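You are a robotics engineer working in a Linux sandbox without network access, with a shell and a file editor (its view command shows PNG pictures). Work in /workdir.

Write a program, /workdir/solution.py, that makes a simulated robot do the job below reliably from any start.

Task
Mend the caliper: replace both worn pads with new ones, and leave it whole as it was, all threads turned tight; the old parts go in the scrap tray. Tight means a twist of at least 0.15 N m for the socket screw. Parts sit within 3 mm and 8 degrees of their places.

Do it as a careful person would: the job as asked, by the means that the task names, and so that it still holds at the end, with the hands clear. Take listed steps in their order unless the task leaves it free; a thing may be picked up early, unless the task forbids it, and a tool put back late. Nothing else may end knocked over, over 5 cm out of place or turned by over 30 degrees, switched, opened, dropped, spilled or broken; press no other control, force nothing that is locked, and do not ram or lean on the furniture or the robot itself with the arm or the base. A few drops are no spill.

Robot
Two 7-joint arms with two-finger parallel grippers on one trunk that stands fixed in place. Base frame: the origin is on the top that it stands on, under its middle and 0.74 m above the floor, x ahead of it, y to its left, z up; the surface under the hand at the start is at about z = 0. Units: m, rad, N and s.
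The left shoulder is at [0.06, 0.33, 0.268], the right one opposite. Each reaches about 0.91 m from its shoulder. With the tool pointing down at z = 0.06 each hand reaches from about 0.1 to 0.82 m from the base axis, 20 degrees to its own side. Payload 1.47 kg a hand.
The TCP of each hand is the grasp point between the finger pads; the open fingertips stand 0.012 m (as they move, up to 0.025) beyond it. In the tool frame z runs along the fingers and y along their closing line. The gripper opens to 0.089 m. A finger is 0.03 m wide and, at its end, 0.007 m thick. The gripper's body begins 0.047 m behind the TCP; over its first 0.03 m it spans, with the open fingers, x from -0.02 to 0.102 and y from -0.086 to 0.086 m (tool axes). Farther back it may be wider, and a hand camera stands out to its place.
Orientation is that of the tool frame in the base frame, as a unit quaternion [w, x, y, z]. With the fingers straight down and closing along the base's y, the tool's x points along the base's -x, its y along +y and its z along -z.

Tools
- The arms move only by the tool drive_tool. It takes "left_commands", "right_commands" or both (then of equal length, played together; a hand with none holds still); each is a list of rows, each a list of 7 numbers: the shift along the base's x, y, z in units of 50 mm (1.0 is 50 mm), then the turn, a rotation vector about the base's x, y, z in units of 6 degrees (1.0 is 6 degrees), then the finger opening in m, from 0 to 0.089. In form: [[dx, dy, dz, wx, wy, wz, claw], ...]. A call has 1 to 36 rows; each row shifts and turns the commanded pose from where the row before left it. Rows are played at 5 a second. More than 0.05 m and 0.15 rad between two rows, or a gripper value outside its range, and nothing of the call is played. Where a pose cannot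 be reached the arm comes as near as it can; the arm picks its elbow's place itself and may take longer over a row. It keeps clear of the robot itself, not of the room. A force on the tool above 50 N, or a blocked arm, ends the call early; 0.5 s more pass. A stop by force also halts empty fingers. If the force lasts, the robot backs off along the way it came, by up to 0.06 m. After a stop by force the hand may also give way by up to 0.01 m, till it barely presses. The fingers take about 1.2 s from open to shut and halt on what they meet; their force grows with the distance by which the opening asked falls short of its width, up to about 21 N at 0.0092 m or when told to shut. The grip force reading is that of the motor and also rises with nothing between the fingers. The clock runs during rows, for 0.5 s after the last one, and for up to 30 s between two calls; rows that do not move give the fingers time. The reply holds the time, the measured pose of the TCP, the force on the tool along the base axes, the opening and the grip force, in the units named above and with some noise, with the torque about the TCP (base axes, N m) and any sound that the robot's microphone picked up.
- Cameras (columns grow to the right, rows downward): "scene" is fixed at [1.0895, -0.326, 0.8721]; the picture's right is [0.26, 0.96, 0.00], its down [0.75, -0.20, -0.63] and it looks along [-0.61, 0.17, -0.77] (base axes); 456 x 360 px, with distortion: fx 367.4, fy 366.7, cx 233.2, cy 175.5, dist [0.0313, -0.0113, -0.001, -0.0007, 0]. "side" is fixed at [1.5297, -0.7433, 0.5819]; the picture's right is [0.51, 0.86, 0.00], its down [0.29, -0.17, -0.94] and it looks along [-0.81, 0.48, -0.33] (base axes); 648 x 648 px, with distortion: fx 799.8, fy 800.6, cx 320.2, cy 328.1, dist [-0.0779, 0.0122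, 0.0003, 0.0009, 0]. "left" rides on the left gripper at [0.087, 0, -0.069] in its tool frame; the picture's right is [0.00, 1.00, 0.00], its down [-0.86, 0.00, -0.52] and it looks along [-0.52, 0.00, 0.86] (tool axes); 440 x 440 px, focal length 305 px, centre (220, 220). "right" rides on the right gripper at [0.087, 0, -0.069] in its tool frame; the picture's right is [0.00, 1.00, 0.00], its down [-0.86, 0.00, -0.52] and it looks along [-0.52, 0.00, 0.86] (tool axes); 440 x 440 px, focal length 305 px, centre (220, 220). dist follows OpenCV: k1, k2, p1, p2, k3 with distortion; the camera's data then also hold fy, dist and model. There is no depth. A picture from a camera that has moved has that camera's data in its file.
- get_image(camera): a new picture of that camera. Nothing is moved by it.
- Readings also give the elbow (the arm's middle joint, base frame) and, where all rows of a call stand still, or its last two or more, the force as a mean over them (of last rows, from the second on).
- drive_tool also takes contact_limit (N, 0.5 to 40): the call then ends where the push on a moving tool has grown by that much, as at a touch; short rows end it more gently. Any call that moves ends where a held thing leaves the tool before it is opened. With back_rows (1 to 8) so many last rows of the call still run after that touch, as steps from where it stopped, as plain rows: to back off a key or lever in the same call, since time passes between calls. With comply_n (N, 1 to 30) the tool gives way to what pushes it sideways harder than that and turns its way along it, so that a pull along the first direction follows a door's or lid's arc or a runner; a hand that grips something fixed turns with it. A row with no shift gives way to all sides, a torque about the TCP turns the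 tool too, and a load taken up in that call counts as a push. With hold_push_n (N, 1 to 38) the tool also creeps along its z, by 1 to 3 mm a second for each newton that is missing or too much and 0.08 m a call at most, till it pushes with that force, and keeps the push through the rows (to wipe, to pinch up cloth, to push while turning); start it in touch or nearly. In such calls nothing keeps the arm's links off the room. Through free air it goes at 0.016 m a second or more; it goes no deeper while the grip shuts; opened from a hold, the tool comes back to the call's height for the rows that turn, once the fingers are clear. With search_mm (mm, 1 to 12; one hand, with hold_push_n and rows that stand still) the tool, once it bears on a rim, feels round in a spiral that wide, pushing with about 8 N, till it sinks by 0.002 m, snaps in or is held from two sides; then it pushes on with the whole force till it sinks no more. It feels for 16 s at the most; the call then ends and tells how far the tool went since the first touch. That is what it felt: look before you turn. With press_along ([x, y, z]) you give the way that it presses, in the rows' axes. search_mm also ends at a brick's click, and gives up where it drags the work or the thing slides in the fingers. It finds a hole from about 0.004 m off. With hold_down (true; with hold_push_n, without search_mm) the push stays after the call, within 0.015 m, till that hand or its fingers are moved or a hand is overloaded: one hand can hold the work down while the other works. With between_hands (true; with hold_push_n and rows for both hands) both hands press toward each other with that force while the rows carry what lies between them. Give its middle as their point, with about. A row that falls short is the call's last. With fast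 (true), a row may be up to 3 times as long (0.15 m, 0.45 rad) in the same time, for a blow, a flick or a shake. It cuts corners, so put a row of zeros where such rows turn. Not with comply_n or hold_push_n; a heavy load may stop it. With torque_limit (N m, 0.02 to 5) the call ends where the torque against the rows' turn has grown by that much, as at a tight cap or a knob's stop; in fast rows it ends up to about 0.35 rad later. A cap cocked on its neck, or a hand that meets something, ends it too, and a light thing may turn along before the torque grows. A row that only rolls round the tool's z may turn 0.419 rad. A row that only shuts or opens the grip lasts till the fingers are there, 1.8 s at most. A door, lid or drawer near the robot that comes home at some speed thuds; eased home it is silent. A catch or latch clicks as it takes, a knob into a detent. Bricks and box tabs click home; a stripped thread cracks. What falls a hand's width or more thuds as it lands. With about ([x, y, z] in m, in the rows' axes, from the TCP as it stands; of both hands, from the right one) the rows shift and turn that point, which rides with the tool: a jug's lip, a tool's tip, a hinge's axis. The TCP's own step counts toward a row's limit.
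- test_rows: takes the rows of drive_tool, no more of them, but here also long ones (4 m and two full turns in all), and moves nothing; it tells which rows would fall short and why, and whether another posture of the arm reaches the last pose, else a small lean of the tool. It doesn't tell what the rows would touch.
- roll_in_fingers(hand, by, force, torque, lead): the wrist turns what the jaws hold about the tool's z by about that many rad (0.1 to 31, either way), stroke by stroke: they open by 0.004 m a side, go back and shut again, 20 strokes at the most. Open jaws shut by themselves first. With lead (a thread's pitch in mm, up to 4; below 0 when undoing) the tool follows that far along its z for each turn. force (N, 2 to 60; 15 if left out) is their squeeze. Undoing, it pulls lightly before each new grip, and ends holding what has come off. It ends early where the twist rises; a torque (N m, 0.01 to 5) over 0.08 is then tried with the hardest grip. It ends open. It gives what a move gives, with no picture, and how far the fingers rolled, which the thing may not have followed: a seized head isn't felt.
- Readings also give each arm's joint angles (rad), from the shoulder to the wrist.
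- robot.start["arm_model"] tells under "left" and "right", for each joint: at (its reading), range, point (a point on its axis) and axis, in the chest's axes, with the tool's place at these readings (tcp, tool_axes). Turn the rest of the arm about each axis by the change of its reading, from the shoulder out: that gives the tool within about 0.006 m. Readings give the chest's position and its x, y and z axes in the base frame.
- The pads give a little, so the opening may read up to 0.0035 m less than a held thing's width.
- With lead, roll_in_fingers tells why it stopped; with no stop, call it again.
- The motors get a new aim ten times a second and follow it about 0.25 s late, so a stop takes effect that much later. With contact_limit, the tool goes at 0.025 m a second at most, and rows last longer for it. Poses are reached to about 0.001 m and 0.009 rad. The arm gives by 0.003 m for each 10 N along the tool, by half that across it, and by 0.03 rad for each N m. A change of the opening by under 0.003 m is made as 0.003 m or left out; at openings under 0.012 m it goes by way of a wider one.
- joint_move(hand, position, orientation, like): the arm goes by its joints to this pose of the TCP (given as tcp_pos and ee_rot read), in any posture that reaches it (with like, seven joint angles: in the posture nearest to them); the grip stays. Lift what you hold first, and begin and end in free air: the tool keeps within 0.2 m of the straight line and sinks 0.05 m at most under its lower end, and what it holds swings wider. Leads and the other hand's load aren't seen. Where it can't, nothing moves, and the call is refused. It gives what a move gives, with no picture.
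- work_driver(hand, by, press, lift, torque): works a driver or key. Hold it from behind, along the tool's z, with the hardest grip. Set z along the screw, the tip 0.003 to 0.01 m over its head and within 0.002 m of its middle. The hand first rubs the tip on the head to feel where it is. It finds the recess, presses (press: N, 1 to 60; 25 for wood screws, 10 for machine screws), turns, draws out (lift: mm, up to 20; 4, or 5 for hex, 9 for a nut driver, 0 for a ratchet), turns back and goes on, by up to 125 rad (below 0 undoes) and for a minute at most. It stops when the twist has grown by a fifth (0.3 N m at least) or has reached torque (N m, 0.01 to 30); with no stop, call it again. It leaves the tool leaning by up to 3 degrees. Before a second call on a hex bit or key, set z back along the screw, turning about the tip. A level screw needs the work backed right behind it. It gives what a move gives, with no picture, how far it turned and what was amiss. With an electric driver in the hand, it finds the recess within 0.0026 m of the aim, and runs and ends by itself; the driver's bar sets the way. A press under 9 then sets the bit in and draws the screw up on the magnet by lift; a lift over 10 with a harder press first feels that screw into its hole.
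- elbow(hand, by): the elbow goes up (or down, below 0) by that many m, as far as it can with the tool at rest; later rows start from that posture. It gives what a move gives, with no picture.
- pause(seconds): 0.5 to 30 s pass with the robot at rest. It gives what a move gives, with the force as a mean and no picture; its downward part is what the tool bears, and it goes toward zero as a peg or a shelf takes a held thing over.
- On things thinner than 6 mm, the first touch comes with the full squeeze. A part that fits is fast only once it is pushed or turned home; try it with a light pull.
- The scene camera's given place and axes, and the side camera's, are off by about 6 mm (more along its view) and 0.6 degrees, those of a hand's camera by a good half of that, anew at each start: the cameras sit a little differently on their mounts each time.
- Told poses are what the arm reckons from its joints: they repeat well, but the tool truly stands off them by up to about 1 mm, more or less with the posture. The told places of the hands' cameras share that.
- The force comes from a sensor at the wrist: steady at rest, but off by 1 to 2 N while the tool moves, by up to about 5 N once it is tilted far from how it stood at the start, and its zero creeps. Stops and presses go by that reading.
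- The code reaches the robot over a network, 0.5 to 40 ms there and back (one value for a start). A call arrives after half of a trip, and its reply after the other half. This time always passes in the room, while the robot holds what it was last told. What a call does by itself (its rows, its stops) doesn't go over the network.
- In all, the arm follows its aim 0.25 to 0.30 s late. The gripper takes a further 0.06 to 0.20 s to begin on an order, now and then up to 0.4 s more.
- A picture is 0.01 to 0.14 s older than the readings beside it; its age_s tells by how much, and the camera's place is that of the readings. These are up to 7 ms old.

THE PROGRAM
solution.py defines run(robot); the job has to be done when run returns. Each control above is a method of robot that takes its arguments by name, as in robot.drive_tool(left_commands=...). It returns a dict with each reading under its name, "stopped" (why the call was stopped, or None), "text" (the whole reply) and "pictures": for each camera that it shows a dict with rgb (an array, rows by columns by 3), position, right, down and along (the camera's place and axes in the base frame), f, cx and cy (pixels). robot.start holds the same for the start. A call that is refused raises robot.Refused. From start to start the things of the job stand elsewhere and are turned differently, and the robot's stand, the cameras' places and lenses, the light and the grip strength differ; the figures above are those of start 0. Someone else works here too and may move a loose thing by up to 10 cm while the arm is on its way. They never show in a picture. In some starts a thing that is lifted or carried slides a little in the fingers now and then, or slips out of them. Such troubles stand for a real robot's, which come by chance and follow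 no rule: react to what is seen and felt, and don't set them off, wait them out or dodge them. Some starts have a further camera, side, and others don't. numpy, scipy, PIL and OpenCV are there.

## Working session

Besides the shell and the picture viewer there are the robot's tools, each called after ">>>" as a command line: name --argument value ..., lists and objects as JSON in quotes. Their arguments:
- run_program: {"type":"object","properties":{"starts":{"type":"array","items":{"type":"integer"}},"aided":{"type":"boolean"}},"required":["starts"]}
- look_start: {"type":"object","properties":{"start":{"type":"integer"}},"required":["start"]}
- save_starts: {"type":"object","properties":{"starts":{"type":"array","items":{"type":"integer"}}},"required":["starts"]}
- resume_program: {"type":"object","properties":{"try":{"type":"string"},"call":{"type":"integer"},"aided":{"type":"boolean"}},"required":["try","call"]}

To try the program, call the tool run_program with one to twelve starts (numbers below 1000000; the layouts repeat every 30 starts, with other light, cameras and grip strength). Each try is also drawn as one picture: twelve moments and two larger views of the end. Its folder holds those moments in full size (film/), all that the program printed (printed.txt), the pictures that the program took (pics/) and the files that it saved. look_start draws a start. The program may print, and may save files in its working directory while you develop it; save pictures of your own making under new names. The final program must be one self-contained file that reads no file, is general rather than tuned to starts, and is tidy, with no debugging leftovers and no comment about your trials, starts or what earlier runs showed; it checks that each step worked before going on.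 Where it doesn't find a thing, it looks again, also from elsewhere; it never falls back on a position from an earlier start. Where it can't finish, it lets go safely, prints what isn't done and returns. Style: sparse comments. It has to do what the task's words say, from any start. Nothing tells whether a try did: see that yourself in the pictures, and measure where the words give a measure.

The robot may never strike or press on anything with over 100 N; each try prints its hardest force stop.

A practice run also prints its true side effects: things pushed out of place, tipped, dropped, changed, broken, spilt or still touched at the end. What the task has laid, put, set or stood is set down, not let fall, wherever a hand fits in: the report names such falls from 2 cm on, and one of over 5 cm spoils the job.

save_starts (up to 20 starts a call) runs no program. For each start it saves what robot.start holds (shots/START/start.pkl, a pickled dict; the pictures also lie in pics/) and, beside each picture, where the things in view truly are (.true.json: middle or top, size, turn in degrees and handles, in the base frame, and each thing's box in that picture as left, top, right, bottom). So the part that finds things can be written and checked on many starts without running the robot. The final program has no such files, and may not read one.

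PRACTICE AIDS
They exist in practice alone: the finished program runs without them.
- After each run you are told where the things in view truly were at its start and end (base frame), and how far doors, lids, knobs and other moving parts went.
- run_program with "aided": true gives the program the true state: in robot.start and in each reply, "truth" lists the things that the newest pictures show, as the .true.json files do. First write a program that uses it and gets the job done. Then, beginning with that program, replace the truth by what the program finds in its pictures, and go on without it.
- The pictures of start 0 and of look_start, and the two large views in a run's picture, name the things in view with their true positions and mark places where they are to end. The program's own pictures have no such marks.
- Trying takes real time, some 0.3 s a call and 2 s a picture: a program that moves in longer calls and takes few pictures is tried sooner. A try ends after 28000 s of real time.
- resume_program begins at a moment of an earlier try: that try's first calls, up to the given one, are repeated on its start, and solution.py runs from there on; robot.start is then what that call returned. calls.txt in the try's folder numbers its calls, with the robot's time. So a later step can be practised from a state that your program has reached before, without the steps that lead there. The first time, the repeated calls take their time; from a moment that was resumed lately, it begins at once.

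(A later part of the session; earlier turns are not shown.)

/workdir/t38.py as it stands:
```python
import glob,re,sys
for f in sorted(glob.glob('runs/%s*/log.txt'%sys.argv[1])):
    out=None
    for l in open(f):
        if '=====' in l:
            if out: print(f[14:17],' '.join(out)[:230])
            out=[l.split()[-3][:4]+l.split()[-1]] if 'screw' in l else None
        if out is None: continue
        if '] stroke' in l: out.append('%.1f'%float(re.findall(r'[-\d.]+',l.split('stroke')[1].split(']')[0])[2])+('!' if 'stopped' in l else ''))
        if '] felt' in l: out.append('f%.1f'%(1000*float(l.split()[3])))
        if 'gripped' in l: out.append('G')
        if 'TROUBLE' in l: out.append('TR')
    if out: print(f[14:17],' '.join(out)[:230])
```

>>> run_program --starts '[173,163,167,180,181,182,183,184,185,186]'

```text
start 173: the program ran to its end; ended at 1004 s after 544 calls; force stops 0; side effects: none; picture: runs/060_start173/film.png
truly, at the start (base frame, m): new brake pad middle [0.731, -0.348, 0.04], turned 121.0 degrees; pad spring middle [0.583, -0.124, 0.099], turned 135.0 degrees; new brake pad middle [0.689, -0.373, 0.04], turned 121.0 degrees; pad spring middle [0.549, -0.158, 0.099], turned 135.0 degrees; retaining bar middle [0.566, -0.141, 0.119], turned 135.0 degrees; socket screw middle [0.607, -0.1, 0.114], turned 135.0 degrees; socket screw middle [0.525, -0.182, 0.114], turned 135.0 degrees; worn pad middle [0.582, -0.125, 0.072], turned 135.0 degrees; worn pad middle [0.55, -0.157, 0.072], turned -45.0 degrees; scrap tray top [0.297, -0.034, 0.004], turned 141.0 degrees; brake caliper middle [0.566, -0.141, 0.072], turned 135.0 degrees; leaflet middle [0.352, -0.435, 0.133], turned 131.0 degrees; scrap tray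 middle [0.297, -0.034, 0.015], turned 141.0 degrees
truly, at the end (base frame, m): new brake pad middle [0.579, -0.128, 0.072], turned 135.0 degrees; pad spring middle [0.583, -0.124, 0.099], turned 135.0 degrees; new brake pad middle [0.553, -0.155, 0.072], turned -45.0 degrees; pad spring middle [0.55, -0.158, 0.099], turned 135.0 degrees; retaining bar middle [0.566, -0.141, 0.119], turned 135.0 degrees; socket screw middle [0.607, -0.1, 0.114], turned -77.0 degrees; socket screw middle [0.525, -0.182, 0.114], turned -88.0 degrees; worn pad middle [0.325, -0.057, 0.009], turned 51.0 degrees; worn pad middle [0.267, -0.01, 0.009], turned 51.0 degrees; scrap tray top [0.297, -0.034, 0.004], turned 141.0 degrees; hex key middle [0.644, -0.452, 0.054], turned -136.0 degrees; key holder middle [0.62, -0.427, 0.018], turned 134.0 degrees; pad holder middle [0.711, -0.36, 0.013], turned 121.0 degrees; leaflet middle [0.352, -0.435, 0.133], turned 131.0 degrees; brake caliper middle [0.566, -0.141, 0.072], turned 135.0 degrees
ALL DONE

start 163: the program ran to its end; ended at 954 s after 494 calls; force stops 0; side effects: none; picture: runs/060_start163/film.png
truly, at the start (base frame, m): new brake pad middle [0.462, 0.578, 0.04], turned -105.0 degrees; pad spring middle [0.266, 0.441, 0.099], turned -135.0 degrees; new brake pad middle [0.51, 0.566, 0.04], turned -105.0 degrees; pad spring middle [0.3, 0.407, 0.099], turned -135.0 degrees; retaining bar middle [0.283, 0.424, 0.119], turned -135.0 degrees; socket screw middle [0.242, 0.465, 0.114], turned -135.0 degrees; socket screw middle [0.324, 0.383, 0.114], turned -135.0 degrees; worn pad middle [0.267, 0.44, 0.072], turned -135.0 degrees; worn pad middle [0.299, 0.408, 0.072], turned 45.0 degrees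; scrap tray top [0.156, 0.123, 0.004], turned -143.0 degrees; leaflet middle [0.59, 0.193, 0.133], turned -127.0 degrees; scrap tray middle [0.156, 0.123, 0.015], turned -143.0 degrees
truly, at the end (base frame, m): new brake pad middle [0.27, 0.438, 0.072], turned -135.0 degrees; pad spring middle [0.267, 0.441, 0.099], turned -135.0 degrees; new brake pad middle [0.297, 0.411, 0.072], turned 45.0 degrees; pad spring middle [0.3, 0.408, 0.099], turned -135.0 degrees; retaining bar middle [0.282, 0.424, 0.119], turned -135.0 degrees; socket screw middle [0.242, 0.465, 0.114], turned 29.0 degrees; socket screw middle [0.324, 0.383, 0.114], turned 10.0 degrees; worn pad middle [0.122, 0.098, 0.009], turned 129.0 degrees; worn pad middle [0.182, 0.143, 0.009], turned -53.0 degrees; scrap tray top [0.156, 0.123, 0.004], turned -143.0 degrees; hex key middle [0.649, 0.56, 0.054], turned -42.0 degrees; key holder middle [0.626, 0.535, 0.018], turned -133.0 degrees; pad holder middle [0.484, 0.573, 0.013], turned -105.0 degrees; leaflet middle [0.59, 0.193, 0.133], turned -127.0 degrees; brake caliper middle [0.283, 0.424, 0.072], turned -135.0 degrees
[328 610s] TROUBLE the bar has slipped out of the fingers
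ALL DONE

start 167: the program ran to its end; ended at 953 s after 506 calls; force stops 0; side effects: none; picture: runs/060_start167/film.png
truly, at the start (base frame, m): new brake pad middle [0.261, -0.02, 0.04], turned 32.0 degrees; pad spring middle [0.512, 0.195, 0.099], turned 45.0 degrees; new brake pad middle [0.235, 0.022, 0.04], turned 32.0 degrees; pad spring middle [0.478, 0.229, 0.099], turned 45.0 degrees; retaining bar middle [0.495, 0.212, 0.119], turned 45.0 degrees; socket screw middle [0.536, 0.171, 0.114], turned 45.0 degrees; socket screw middle [0.454, 0.253, 0.114], turned 45.0 degrees; worn pad middle [0.511, 0.196, 0.072], turned 45.0 degrees; worn pad middle [0.479, 0.228, 0.072], turned -135.0 degrees; scrap tray top [0.605, 0.467, 0.004], turned 46.0 degrees; leaflet middle [0.312, 0.539, 0.133], turned 60.0 degrees; brake caliper middle [0.495, 0.212, 0.072], turned 45.0 degrees; pad holder middle [0.249, 0.0, 0.013], turned 32.0 degrees; scrap tray middle [0.605, 0.467, 0.015], turned 46.0 degrees; hex key middle [0.146, 0.091, 0.054], turned 136.0 degrees; key holder middle [0.17, 0.116, 0.018], turned 46.0 degrees
truly, at the end (base frame, m): new brake pad middle [0.509, 0.199, 0.072], turned 45.0 degrees; pad spring middle [0.512, 0.195, 0.099], turned 45.0 degrees; new brake pad middle [0.481, 0.225, 0.072], turned -135.0 degrees; pad spring middle [0.478, 0.228, 0.099], turned 45.0 degrees; retaining bar middle [0.496, 0.212, 0.119], turned 45.0 degrees; socket screw middle [0.536, 0.171, 0.114], turned 174.0 degrees; socket screw middle [0.454, 0.253, 0.114], turned -121.0 degrees; worn pad middle [0.577, 0.494, 0.009], turned -134.0 degrees; worn pad middle [0.636, 0.438, 0.009], turned -134.0 degrees; scrap tray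 top [0.605, 0.467, 0.004], turned 46.0 degrees; hex key middle [0.147, 0.09, 0.054], turned 137.0 degrees; key holder middle [0.171, 0.116, 0.018], turned 47.0 degrees; pad holder middle [0.249, 0.0, 0.013], turned 32.0 degrees; brake caliper middle [0.495, 0.212, 0.072], turned 45.0 degrees
ALL DONE

start 180: the program ran to its end; ended at 872 s after 472 calls; force stops 0; side effects: none; picture: runs/060_start180/film.png
truly, at the start (base frame, m): new brake pad middle [0.762, -0.29, 0.04], turned 118.0 degrees; pad spring middle [0.583, -0.124, 0.099], turned 135.0 degrees; new brake pad middle [0.719, -0.313, 0.04], turned 118.0 degrees; pad spring middle [0.549, -0.158, 0.099], turned 135.0 degrees; retaining bar middle [0.566, -0.141, 0.119], turned 135.0 degrees; socket screw middle [0.607, -0.1, 0.114], turned 135.0 degrees; socket screw middle [0.525, -0.182, 0.114], turned 135.0 degrees; worn pad middle [0.582, -0.125, 0.072], turned 135.0 degrees; worn pad middle [0.55, -0.157, 0.072], turned -45.0 degrees; scrap tray top [0.272, 0.018, 0.004], turned 169.0 degrees; leaflet middle [0.364, -0.46, 0.133], turned 134.0 degrees; brake caliper middle [0.566, -0.141, 0.072], turned 135.0 degrees; hex key middle [0.599, -0.461, 0.054], turned -167.0 degrees; scrap tray middle [0.272, 0.018, 0.015], turned 169.0 degrees; key holder middle [0.591, -0.427, 0.018], turned 103.0 degrees
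truly, at the end (base frame, m): new brake pad middle [0.579, -0.127, 0.072], turned 135.0 degrees; pad spring middle [0.583, -0.124, 0.099], turned 135.0 degrees; new brake pad middle [0.552, -0.154, 0.072], turned -45.0 degrees; pad spring middle [0.549, -0.157, 0.099], turned 135.0 degrees; retaining bar middle [0.567, -0.141, 0.119], turned 135.0 degrees; socket screw middle [0.607, -0.1, 0.114], turned -77.0 degrees; socket screw middle [0.525, -0.182, 0.114], turned 109.0 degrees; worn pad middle [0.304, 0.012, 0.009], turned -101.0 degrees; worn pad middle [0.23, 0.027, 0.009], turned 81.0 degrees; scrap tray top [0.272, 0.018, 0.004], turned 169.0 degrees; hex key middle [0.6, -0.459, 0.054], turned -166.0 degrees; key holder middle [0.592, -0.427, 0.018], turned 103.0 degrees; leaflet middle [0.364, -0.46, 0.133], turned 134.0 degrees; pad holder middle [0.741, -0.301, 0.013], turned 118.0 degrees; brake caliper middle [0.566, -0.141, 0.072], turned 135.0 degrees
ALL DONE

start 181: the program ran to its end; ended at 929 s after 476 calls; force stops 0; side effects: none; picture: runs/060_start181/film.png
truly, at the start (base frame, m): new brake pad middle [0.142, -0.235, 0.04], turned -45.0 degrees; pad spring middle [0.266, -0.441, 0.099], turned -45.0 degrees; new brake pad middle [0.176, -0.2, 0.04], turned -45.0 degrees; pad spring middle [0.3, -0.407, 0.099], turned -45.0 degrees; retaining bar middle [0.283, -0.424, 0.119], turned -45.0 degrees; socket screw middle [0.242, -0.465, 0.114], turned -45.0 degrees; socket screw middle [0.324, -0.383, 0.114], turned -45.0 degrees; worn pad middle [0.267, -0.44, 0.072], turned -45.0 degrees; worn pad middle [0.299, -0.408, 0.072], turned 135.0 degrees; scrap tray top [0.639, -0.56, 0.004], turned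 -58.0 degrees; brake caliper middle [0.283, -0.424, 0.072], turned -45.0 degrees; leaflet middle [0.455, -0.269, 0.133], turned -44.0 degrees; hex key middle [0.183, -0.07, 0.054], turned 65.0 degrees; key holder middle [0.215, -0.085, 0.018], turned -25.0 degrees
truly, at the end (base frame, m): new brake pad middle [0.269, -0.438, 0.072], turned -45.0 degrees; pad spring middle [0.266, -0.441, 0.099], turned 135.0 degrees; new brake pad middle [0.296, -0.411, 0.072], turned 135.0 degrees; pad spring middle [0.299, -0.407, 0.099], turned -45.0 degrees; retaining bar middle [0.283, -0.425, 0.119], turned -45.0 degrees; socket screw middle [0.242, -0.465, 0.114], turned 148.0 degrees; socket screw middle [0.324, -0.383, 0.114], turned -174.0 degrees; worn pad middle [0.616, -0.573, 0.009], turned -60.0 degrees; worn pad middle [0.673, -0.539, 0.009], turned 121.0 degrees; scrap tray top [0.639, -0.56, 0.004], turned -58.0 degrees; hex key middle [0.181, -0.07, 0.054], turned 66.0 degrees; key holder middle [0.215, -0.085, 0.018], turned -25.0 degrees; pad holder middle [0.157, -0.22, 0.013], turned -45.0 degrees; leaflet middle [0.455, -0.269, 0.133], turned -44.0 degrees; brake caliper middle [0.283, -0.424, 0.072], turned -45.0 degrees
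ALL DONE

start 182: the program ran to its end; ended at 957 s after 491 calls; force stops 0; side effects: none; picture: runs/060_start182/film.png
truly, at the start (base frame, m): new brake pad middle [0.408, 0.648, 0.04], turned -164.0 degrees; pad spring middle [0.266, 0.441, 0.099], turned -135.0 degrees; new brake pad middle [0.421, 0.601, 0.04], turned -164.0 degrees; pad spring middle [0.3, 0.407, 0.099], turned -135.0 degrees; retaining bar middle [0.283, 0.424, 0.119], turned -135.0 degrees; socket screw middle [0.242, 0.465, 0.114], turned -135.0 degrees; socket screw middle [0.324, 0.383, 0.114], turned -135.0 degrees; worn pad middle [0.267, 0.44, 0.072], turned -135.0 degrees; worn pad middle [0.299, 0.408, 0.072], turned 45.0 degrees; scrap tray top [0.152, 0.072, 0.004], turned -144.0 degrees; leaflet middle [0.529, 0.097, 0.133], turned -141.0 degrees; scrap tray middle [0.152, 0.072, 0.015], turned -144.0 degrees
truly, at the end (base frame, m): new brake pad middle [0.297, 0.41, 0.072], turned 45.0 degrees; pad spring middle [0.266, 0.441, 0.099], turned -136.0 degrees; new brake pad middle [0.269, 0.437, 0.072], turned -135.0 degrees; pad spring middle [0.299, 0.407, 0.099], turned -135.0 degrees; retaining bar middle [0.283, 0.424, 0.119], turned -135.0 degrees; socket screw middle [0.242, 0.465, 0.114], turned 168.0 degrees; socket screw middle [0.324, 0.383, 0.114], turned 97.0 degrees; worn pad middle [0.175, 0.088, 0.009], turned 126.0 degrees; worn pad middle [0.121, 0.049, 0.009], turned -54.0 degrees; scrap tray top [0.152, 0.072, 0.004], turned -144.0 degrees; hex key middle [0.514, 0.487, 0.054], turned -37.0 degrees; key holder middle [0.492, 0.459, 0.018], turned -127.0 degrees; pad holder middle [0.414, 0.626, 0.013], turned -164.0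 degrees; brake caliper middle [0.283, 0.424, 0.072], turned -135.0 degrees; leaflet middle [0.529, 0.097, 0.133], turned -141.0 degrees
ALL DONE

start 183: the program ran to its end; ended at 948 s after 505 calls; force stops 0; side effects: none; picture: runs/060_start183/film.png
truly, at the start (base frame, m): new brake pad middle [0.747, -0.333, 0.04], turned 145.0 degrees; pad spring middle [0.583, -0.124, 0.099], turned 135.0 degrees; new brake pad middle [0.719, -0.373, 0.04], turned 145.0 degrees; pad spring middle [0.549, -0.158, 0.099], turned 135.0 degrees; retaining bar middle [0.566, -0.141, 0.119], turned 135.0 degrees; socket screw middle [0.607, -0.1, 0.114], turned 135.0 degrees; socket screw middle [0.525, -0.182, 0.114], turned 135.0 degrees; worn pad middle [0.582, -0.125, 0.072], turned 135.0 degrees; worn pad middle [0.55, -0.157, 0.072], turned -45.0 degrees; scrap tray top [0.273, -0.058, 0.004], turned 137.0 degrees; leaflet middle [0.377, -0.489, 0.133], turned 143.0 degrees; brake caliper middle [0.566, -0.141, 0.072], turned 135.0 degrees; scrap tray middle [0.273, -0.058, 0.015], turned 137.0 degrees
truly, at the end (base frame, m): new brake pad middle [0.58, -0.128, 0.072], turned 135.0 degrees; pad spring middle [0.583, -0.125, 0.099], turned 134.0 degrees; new brake pad middle [0.553, -0.155, 0.072], turned -45.0 degrees; pad spring middle [0.551, -0.158, 0.099], turned 135.0 degrees; retaining bar middle [0.567, -0.141, 0.119], turned 135.0 degrees; socket screw middle [0.607, -0.1, 0.114], turned -22.0 degrees; socket screw middle [0.525, -0.182, 0.114], turned 63.0 degrees; worn pad middle [0.246, -0.032, 0.009], turned -133.0 degrees; worn pad middle [0.294, -0.078, 0.009], turned 47.0 degrees; scrap tray top [0.273, -0.058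, 0.004], turned 137.0 degrees; hex key middle [0.704, -0.502, 0.054], turned -133.0 degrees; key holder middle [0.678, -0.479, 0.018], turned 137.0 degrees; pad holder middle [0.733, -0.351, 0.013], turned 145.0 degrees; leaflet middle [0.377, -0.489, 0.133], turned 143.0 degrees; brake caliper middle [0.566, -0.141, 0.072], turned 135.0 degrees
ALL DONE

start 184: the program ran to its end; ended at 997 s after 487 calls; force stops 0; side effects: none; picture: runs/060_start184/film.png
truly, at the start (base frame, m): new brake pad middle [0.334, -0.019, 0.04], turned 78.0 degrees; pad spring middle [0.512, 0.195, 0.099], turned 45.0 degrees; new brake pad middle [0.286, -0.009, 0.04], turned 78.0 degrees; pad spring middle [0.478, 0.229, 0.099], turned 45.0 degrees; retaining bar middle [0.495, 0.212, 0.119], turned 45.0 degrees; socket screw middle [0.536, 0.171, 0.114], turned 45.0 degrees; socket screw middle [0.454, 0.253, 0.114], turned 45.0 degrees; worn pad middle [0.511, 0.196, 0.072], turned 45.0 degrees; worn pad middle [0.479, 0.228, 0.072], turned -135.0 degrees; scrap tray top [0.745, 0.432, 0.004], turned 23.0 degrees; leaflet middle [0.302, 0.542, 0.133], turned 26.0 degrees; brake caliper middle [0.495, 0.212, 0.072], turned 45.0 degrees; pad holder middle [0.312, -0.015, 0.013], turned 78.0 degrees; hex key middle [0.159, 0.162, 0.054], turned 138.0 degrees; key holder middle [0.182, 0.188, 0.018], turned 48.0 degrees
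truly, at the end (base frame, m): new brake pad middle [0.509, 0.199, 0.072], turned 45.0 degrees; pad spring middle [0.513, 0.196, 0.099], turned 45.0 degrees; new brake pad middle [0.482, 0.226, 0.072], turned -135.0 degrees; pad spring middle [0.478, 0.23, 0.099], turned 45.0 degrees; retaining bar middle [0.496, 0.212, 0.119], turned 45.0 degrees; socket screw middle [0.536, 0.171, 0.114], turned 141.0 degrees; socket screw middle [0.454, 0.253, 0.114], turned -143.0 degrees; worn pad middle [0.73, 0.464, 0.009], turned 24.0 degrees; worn pad middle [0.759, 0.394, 0.009], turned -156.0 degrees; scrap tray top [0.745, 0.432, 0.004], turned 23.0 degrees; hex key middle [0.161, 0.162, 0.054], turned 138.0 degrees; key holder middle [0.183, 0.19, 0.018], turned 48.0 degrees; pad holder middle [0.311, -0.014, 0.013], turned 78.0 degrees; brake caliper middle [0.495, 0.212, 0.072], turned 45.0 degrees; leaflet middle [0.302, 0.542, 0.133], turned 26.0 degrees
ALL DONE

start 185: the program ran to its end; ended at 1408 s after 579 calls; force stops 0; side effects: none; picture: runs/060_start185/film.png
truly, at the start (base frame, m): new brake pad middle [0.722, -0.304, 0.04], turned 147.0 degrees; pad spring middle [0.583, -0.124, 0.099], turned 135.0 degrees; new brake pad middle [0.695, -0.345, 0.04], turned 147.0 degrees; pad spring middle [0.549, -0.158, 0.099], turned 135.0 degrees; retaining bar middle [0.566, -0.141, 0.119], turned 135.0 degrees; socket screw middle [0.607, -0.1, 0.114], turned 135.0 degrees; socket screw middle [0.525, -0.182, 0.114], turned 135.0 degrees; worn pad middle [0.582, -0.125, 0.072], turned 135.0 degrees; worn pad middle [0.55, -0.157, 0.072], turned -45.0 degrees; scrap tray top [0.25, 0.083, 0.004], turned 106.0 degrees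; leaflet middle [0.387, -0.485, 0.133], turned 146.0 degrees; scrap tray middle [0.25, 0.083, 0.015], turned 106.0 degrees; brake caliper middle [0.566, -0.141, 0.072], turned 135.0 degrees; hex key middle [0.754, -0.515, 0.054], turned -128.0 degrees; key holder middle [0.727, -0.493, 0.018], turned 142.0 degrees; pad holder middle [0.71, -0.323, 0.013], turned 147.0 degrees
truly, at the end (base frame, m): new brake pad middle [0.579, -0.127, 0.072], turned 135.0 degrees; pad spring middle [0.581, -0.124, 0.099], turned 135.0 degrees; new brake pad middle [0.552, -0.155, 0.072], turned -45.0 degrees; pad spring middle [0.549, -0.158, 0.099], turned 135.0 degrees; retaining bar middle [0.567, -0.141, 0.119], turned 135.0 degrees; socket screw middle [0.607, -0.1, 0.114], turned -23.0 degrees; socket screw middle [0.525, -0.182, 0.114], turned -122.0 degrees; worn pad middle [0.281, 0.092, 0.009], turned -74.0 degrees; worn pad middle [0.207, 0.069, 0.009], turned 103.0 degrees; scrap tray top [0.25, 0.083, 0.004], turned 106.0 degrees; hex key middle [0.752, -0.513, 0.054], turned -129.0 degrees; key holder middle [0.726, -0.494, 0.018], turned 141.0 degrees; pad holder middle [0.709, -0.323, 0.013], turned 147.0 degrees; leaflet middle [0.387, -0.485, 0.133], turned 146.0 degrees
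ALL DONE

start 186: the program ran to its end; ended at 1024 s after 537 calls; force stops 0; side effects: none; picture: runs/060_start186/film.png
truly, at the start (base frame, m): new brake pad middle [0.79, -0.271, 0.04], turned 112.0 degrees; pad spring middle [0.583, -0.124, 0.099], turned 135.0 degrees; new brake pad middle [0.744, -0.289, 0.04], turned 112.0 degrees; pad spring middle [0.549, -0.158, 0.099], turned 135.0 degrees; retaining bar middle [0.566, -0.141, 0.119], turned 135.0 degrees; socket screw middle [0.607, -0.1, 0.114], turned 135.0 degrees; socket screw middle [0.525, -0.182, 0.114], turned 135.0 degrees; worn pad middle [0.582, -0.125, 0.072], turned 135.0 degrees; worn pad middle [0.55, -0.157, 0.072], turned -45.0 degrees; scrap tray top [0.248, 0.002, 0.004], turned 139.0 degrees; leaflet middle [0.356, -0.482, 0.133], turned 124.0 degrees; brake caliper middle [0.566, -0.141, 0.072], turned 135.0 degrees; hex key middle [0.624, -0.41, 0.054], turned -121.0 degrees; key holder middle [0.593, -0.392, 0.018], turned 149.0 degrees; scrap tray middle [0.248, 0.002, 0.015], turned 139.0 degrees
truly, at the end (base frame, m): new brake pad middle [0.579, -0.128, 0.072], turned 135.0 degrees; pad spring middle [0.582, -0.124, 0.099], turned 135.0 degrees; new brake pad middle [0.552, -0.155, 0.072], turned -45.0 degrees; pad spring middle [0.549, -0.158, 0.099], turned 135.0 degrees; retaining bar middle [0.566, -0.141, 0.119], turned 135.0 degrees; socket screw middle [0.607, -0.1, 0.114], turned 54.0 degrees; socket screw middle [0.525, -0.182, 0.114], turned 20.0 degrees; worn pad middle [0.274, -0.02, 0.009], turned -131.0 degrees; worn pad middle [0.219, 0.027, 0.009], turned 49.0 degrees; scrap tray top [0.248, 0.002, 0.004], turned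 139.0 degrees; hex key middle [0.623, -0.411, 0.054], turned -122.0 degrees; key holder middle [0.593, -0.393, 0.018], turned 149.0 degrees; pad holder middle [0.768, -0.28, 0.013], turned 112.0 degrees; leaflet middle [0.356, -0.482, 0.133], turned 124.0 degrees; brake caliper middle [0.566, -0.141, 0.072], turned 135.0 degrees
ALL DONE
```

```bash
cd /workdir && python3 t38.py 060
```

```text
163 undo1 G f-0.4 f0.4 0.4 1.5 2.6 3.4 4.7 10.8 f-0.4 f6.4 6.3 6.6 6.4 f-0.4 f7.7
163 undo2 f-0.4 f0.5 0.1 1.3 2.3 3.1 4.5 5.5 6.2 6.8 f4.6 f8.0
163 tigh1 G f-0.3 f7.9 7.4 6.4 5.3 4.3 3.6 2.5 1.4 0.6 -0.4! f-0.1 f0.4
163 tigh2 f-0.4 f8.0 7.2 6.4 5.5 4.4 6.1 4.8 3.8 3.0 1.9! f0.6 f0.2
167 undo1 G f-0.3 f0.2 0.6 1.5 2.6 3.4 4.6 5.5 6.4 7.0 7.0 f-0.5 f8.0
167 undo2 f-0.2 f0.4 1.0 1.8 2.8 3.8 5.2 5.9 12.0 f-0.2 f7.7 7.7 f-0.1 f8.1
167 tigh1 G f-0.4 f8.0 6.5 8.7 7.7 12.5 f0.0 f4.2 2.8 1.6 0.4 -0.3! f-0.4 f0.5
167 tigh2 f-0.1 f7.9 6.5 5.4 4.2 3.4 2.1 1.6 0.3 4.6! f-0.6 f0.5 -0.2! G f0.0 f0.3 f0.4
173 undo1 G f0.0 f0.4 0.5 1.6 2.7 3.5 8.0 f-0.1 f4.9 5.1 10.7 G f-0.6 f6.4 6.9 7.0 7.2 f-0.1 f8.2
173 undo2 f-0.5 f0.4 0.6 1.8 2.8 3.5 4.9 5.7 6.5 7.0 f-0.2 f8.1
173 tigh1 G f-0.2 f7.7 6.1 5.2 4.3 2.9 1.9 0.8 -0.4 -0.5! f-0.5 f0.6
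173 tigh2 f0.1 f8.0 6.5 9.9 f0.2 f6.0 4.3 3.4 2.4 1.2 0.1 -0.3! f-0.8 f0.3
180 undo1 G f0.1 f0.5 0.5 1.5 2.9 3.6 4.5 5.2 6.4 6.8 f0.0 f7.8
180 undo2 f-0.7 f0.5 0.7 1.9 2.9 3.8 4.7 5.8 6.7 7.1 f-0.1 f8.0
180 tigh1 G f-0.0 f8.2 6.4 5.6 4.2 3.2 2.1 1.3 0.2 -0.2! f-0.2 f0.1
180 tigh2 f0.1 f8.0 6.6 5.6 5.1 3.6 2.4 1.7 0.6 -0.3! f-0.6 f0.5
181 undo1 G f-0.2 f0.7 0.9 2.1 3.1 4.2 5.0 6.0 7.1 7.2 f0.0 f7.8
181 undo2 f-0.5 f0.8 f0.8 1.1 1.8 2.9 3.7 5.1 6.2 7.0 7.3 f-0.4 f7.7
181 tigh1 G f-0.8 f7.8 6.1 5.0 3.9 2.6 1.7 0.3 -0.4 -0.7! f-0.8 f0.2
181 tigh2 f-0.7 f7.7 6.1 5.1 4.0 3.0 1.6 0.5 -0.4 -0.8! f-1.0 f0.6
182 undo1 G f0.2 f0.3 0.5 1.8 2.7 3.5 4.6 5.6 6.4 6.7 f-0.4 f8.0
182 undo2 f0.3 f0.5 f0.5 0.9 8.5 f-0.4 f2.3 2.5 7.3 f-0.4 f3.8 4.5 5.2 6.1 7.2 7.1 f-0.9 f8.0
182 tigh1 G f0.0 f12.2 f-0.8 f7.8 6.3 5.3 6.3 3.1 2.2 0.8 -0.1 -1.1! f-0.4 f0.2
182 tigh2 f2.5 f7.9 6.6 5.4 4.3 3.1 2.0 1.1 -0.1 -0.5! f2.4 f0.5
183 undo1 G f0.6 f0.6 0.7 1.6 2.8 3.6 4.7 5.6 6.8 6.9 f-0.2 f7.9
183 undo2 f0.1 f0.6 4.6 f0.1 f0.4 0.6 1.2 2.3 3.3 3.6 4.8 5.3 6.4 6.0 f0.0 f7.9
183 tigh1 G f-0.4 f8.1 6.5 5.4 4.3 3.0 2.1 1.0 -0.1 -0.5! f0.2 f0.6
183 tigh2 f0.2 f7.7 6.2 5.3 4.0 3.0 1.7 0.9 -0.3 -0.9! f0.3 f0.1
184 undo1 G f0.0 f0.0 0.4 1.5 2.6 3.5 4.3 5.4 6.6 6.8 6.8 f-0.0 f7.8
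184 undo2 f-0.2 f0.3 0.7 1.8 2.8 3.6 4.9 5.9 6.8 7.0 f-0.2 f7.7
184 tigh1 G f0.1 f8.0 6.3 5.2 4.2 3.0 2.0 1.0 0.0 -0.4! f-0.5 f0.6 f0.6
184 tigh2 f-0.1 f7.7 6.2 5.1 4.2 3.0 2.1 0.9 -0.4 -0.5! f0.2 f0.3
185 undo1 G f-0.1 f0.3 0.4 1.5 2.0 2.5 3.5 4.0 4.5 5.0 5.6 f0.7 f6.9 7.0 7.2 f-0.1 f7.5 7.3 7.1 f-0.1 f8.0
185 undo2 f-0.4 f0.4 0.5 1.2 1.8 2.2 2.8 3.5 4.4 5.1 5.5 5.7 f0.1 f6.6 6.8 7.1 7.5 f0.1 f7.7
185 tigh1 G f1.0 f8.0 6.4 5.5 4.3 3.8 2.9 2.4 1.5 0.9 0.2 -0.6 -1.5 -1.7! f-0.6 f0.6 f0.6
185 tigh2 f0.2 f8.0 6.5 5.6 4.7 3.9 2.9 2.1 1.4 0.5 -0.4 -0.8! f-0.5 f0.3
186 undo1 G f-0.4 f0.5 0.7 1.4 8.4 f-0.5 f3.6 3.8 9.4 f2.5 f4.7 5.2 5.6 6.3 10.3 f3.0 f7.8 7.4 f1.0 f7.9
186 undo2 G f-1.5 f0.3 0.8 1.9 2.8 3.7 4.9 5.8 6.9 9.7 f-0.4 f7.9
186 tigh1 G f0.1 f7.8 6.3 5.2 4.2 3.2 2.1 1.1 0.0 -0.4! f-0.5 f0.3
186 tigh2 f0.4 f8.1 6.5 5.5 8.2 f1.7 f5.1 3.7 2.4 1.4 0.3 0.1! f0.2 f0.6
```

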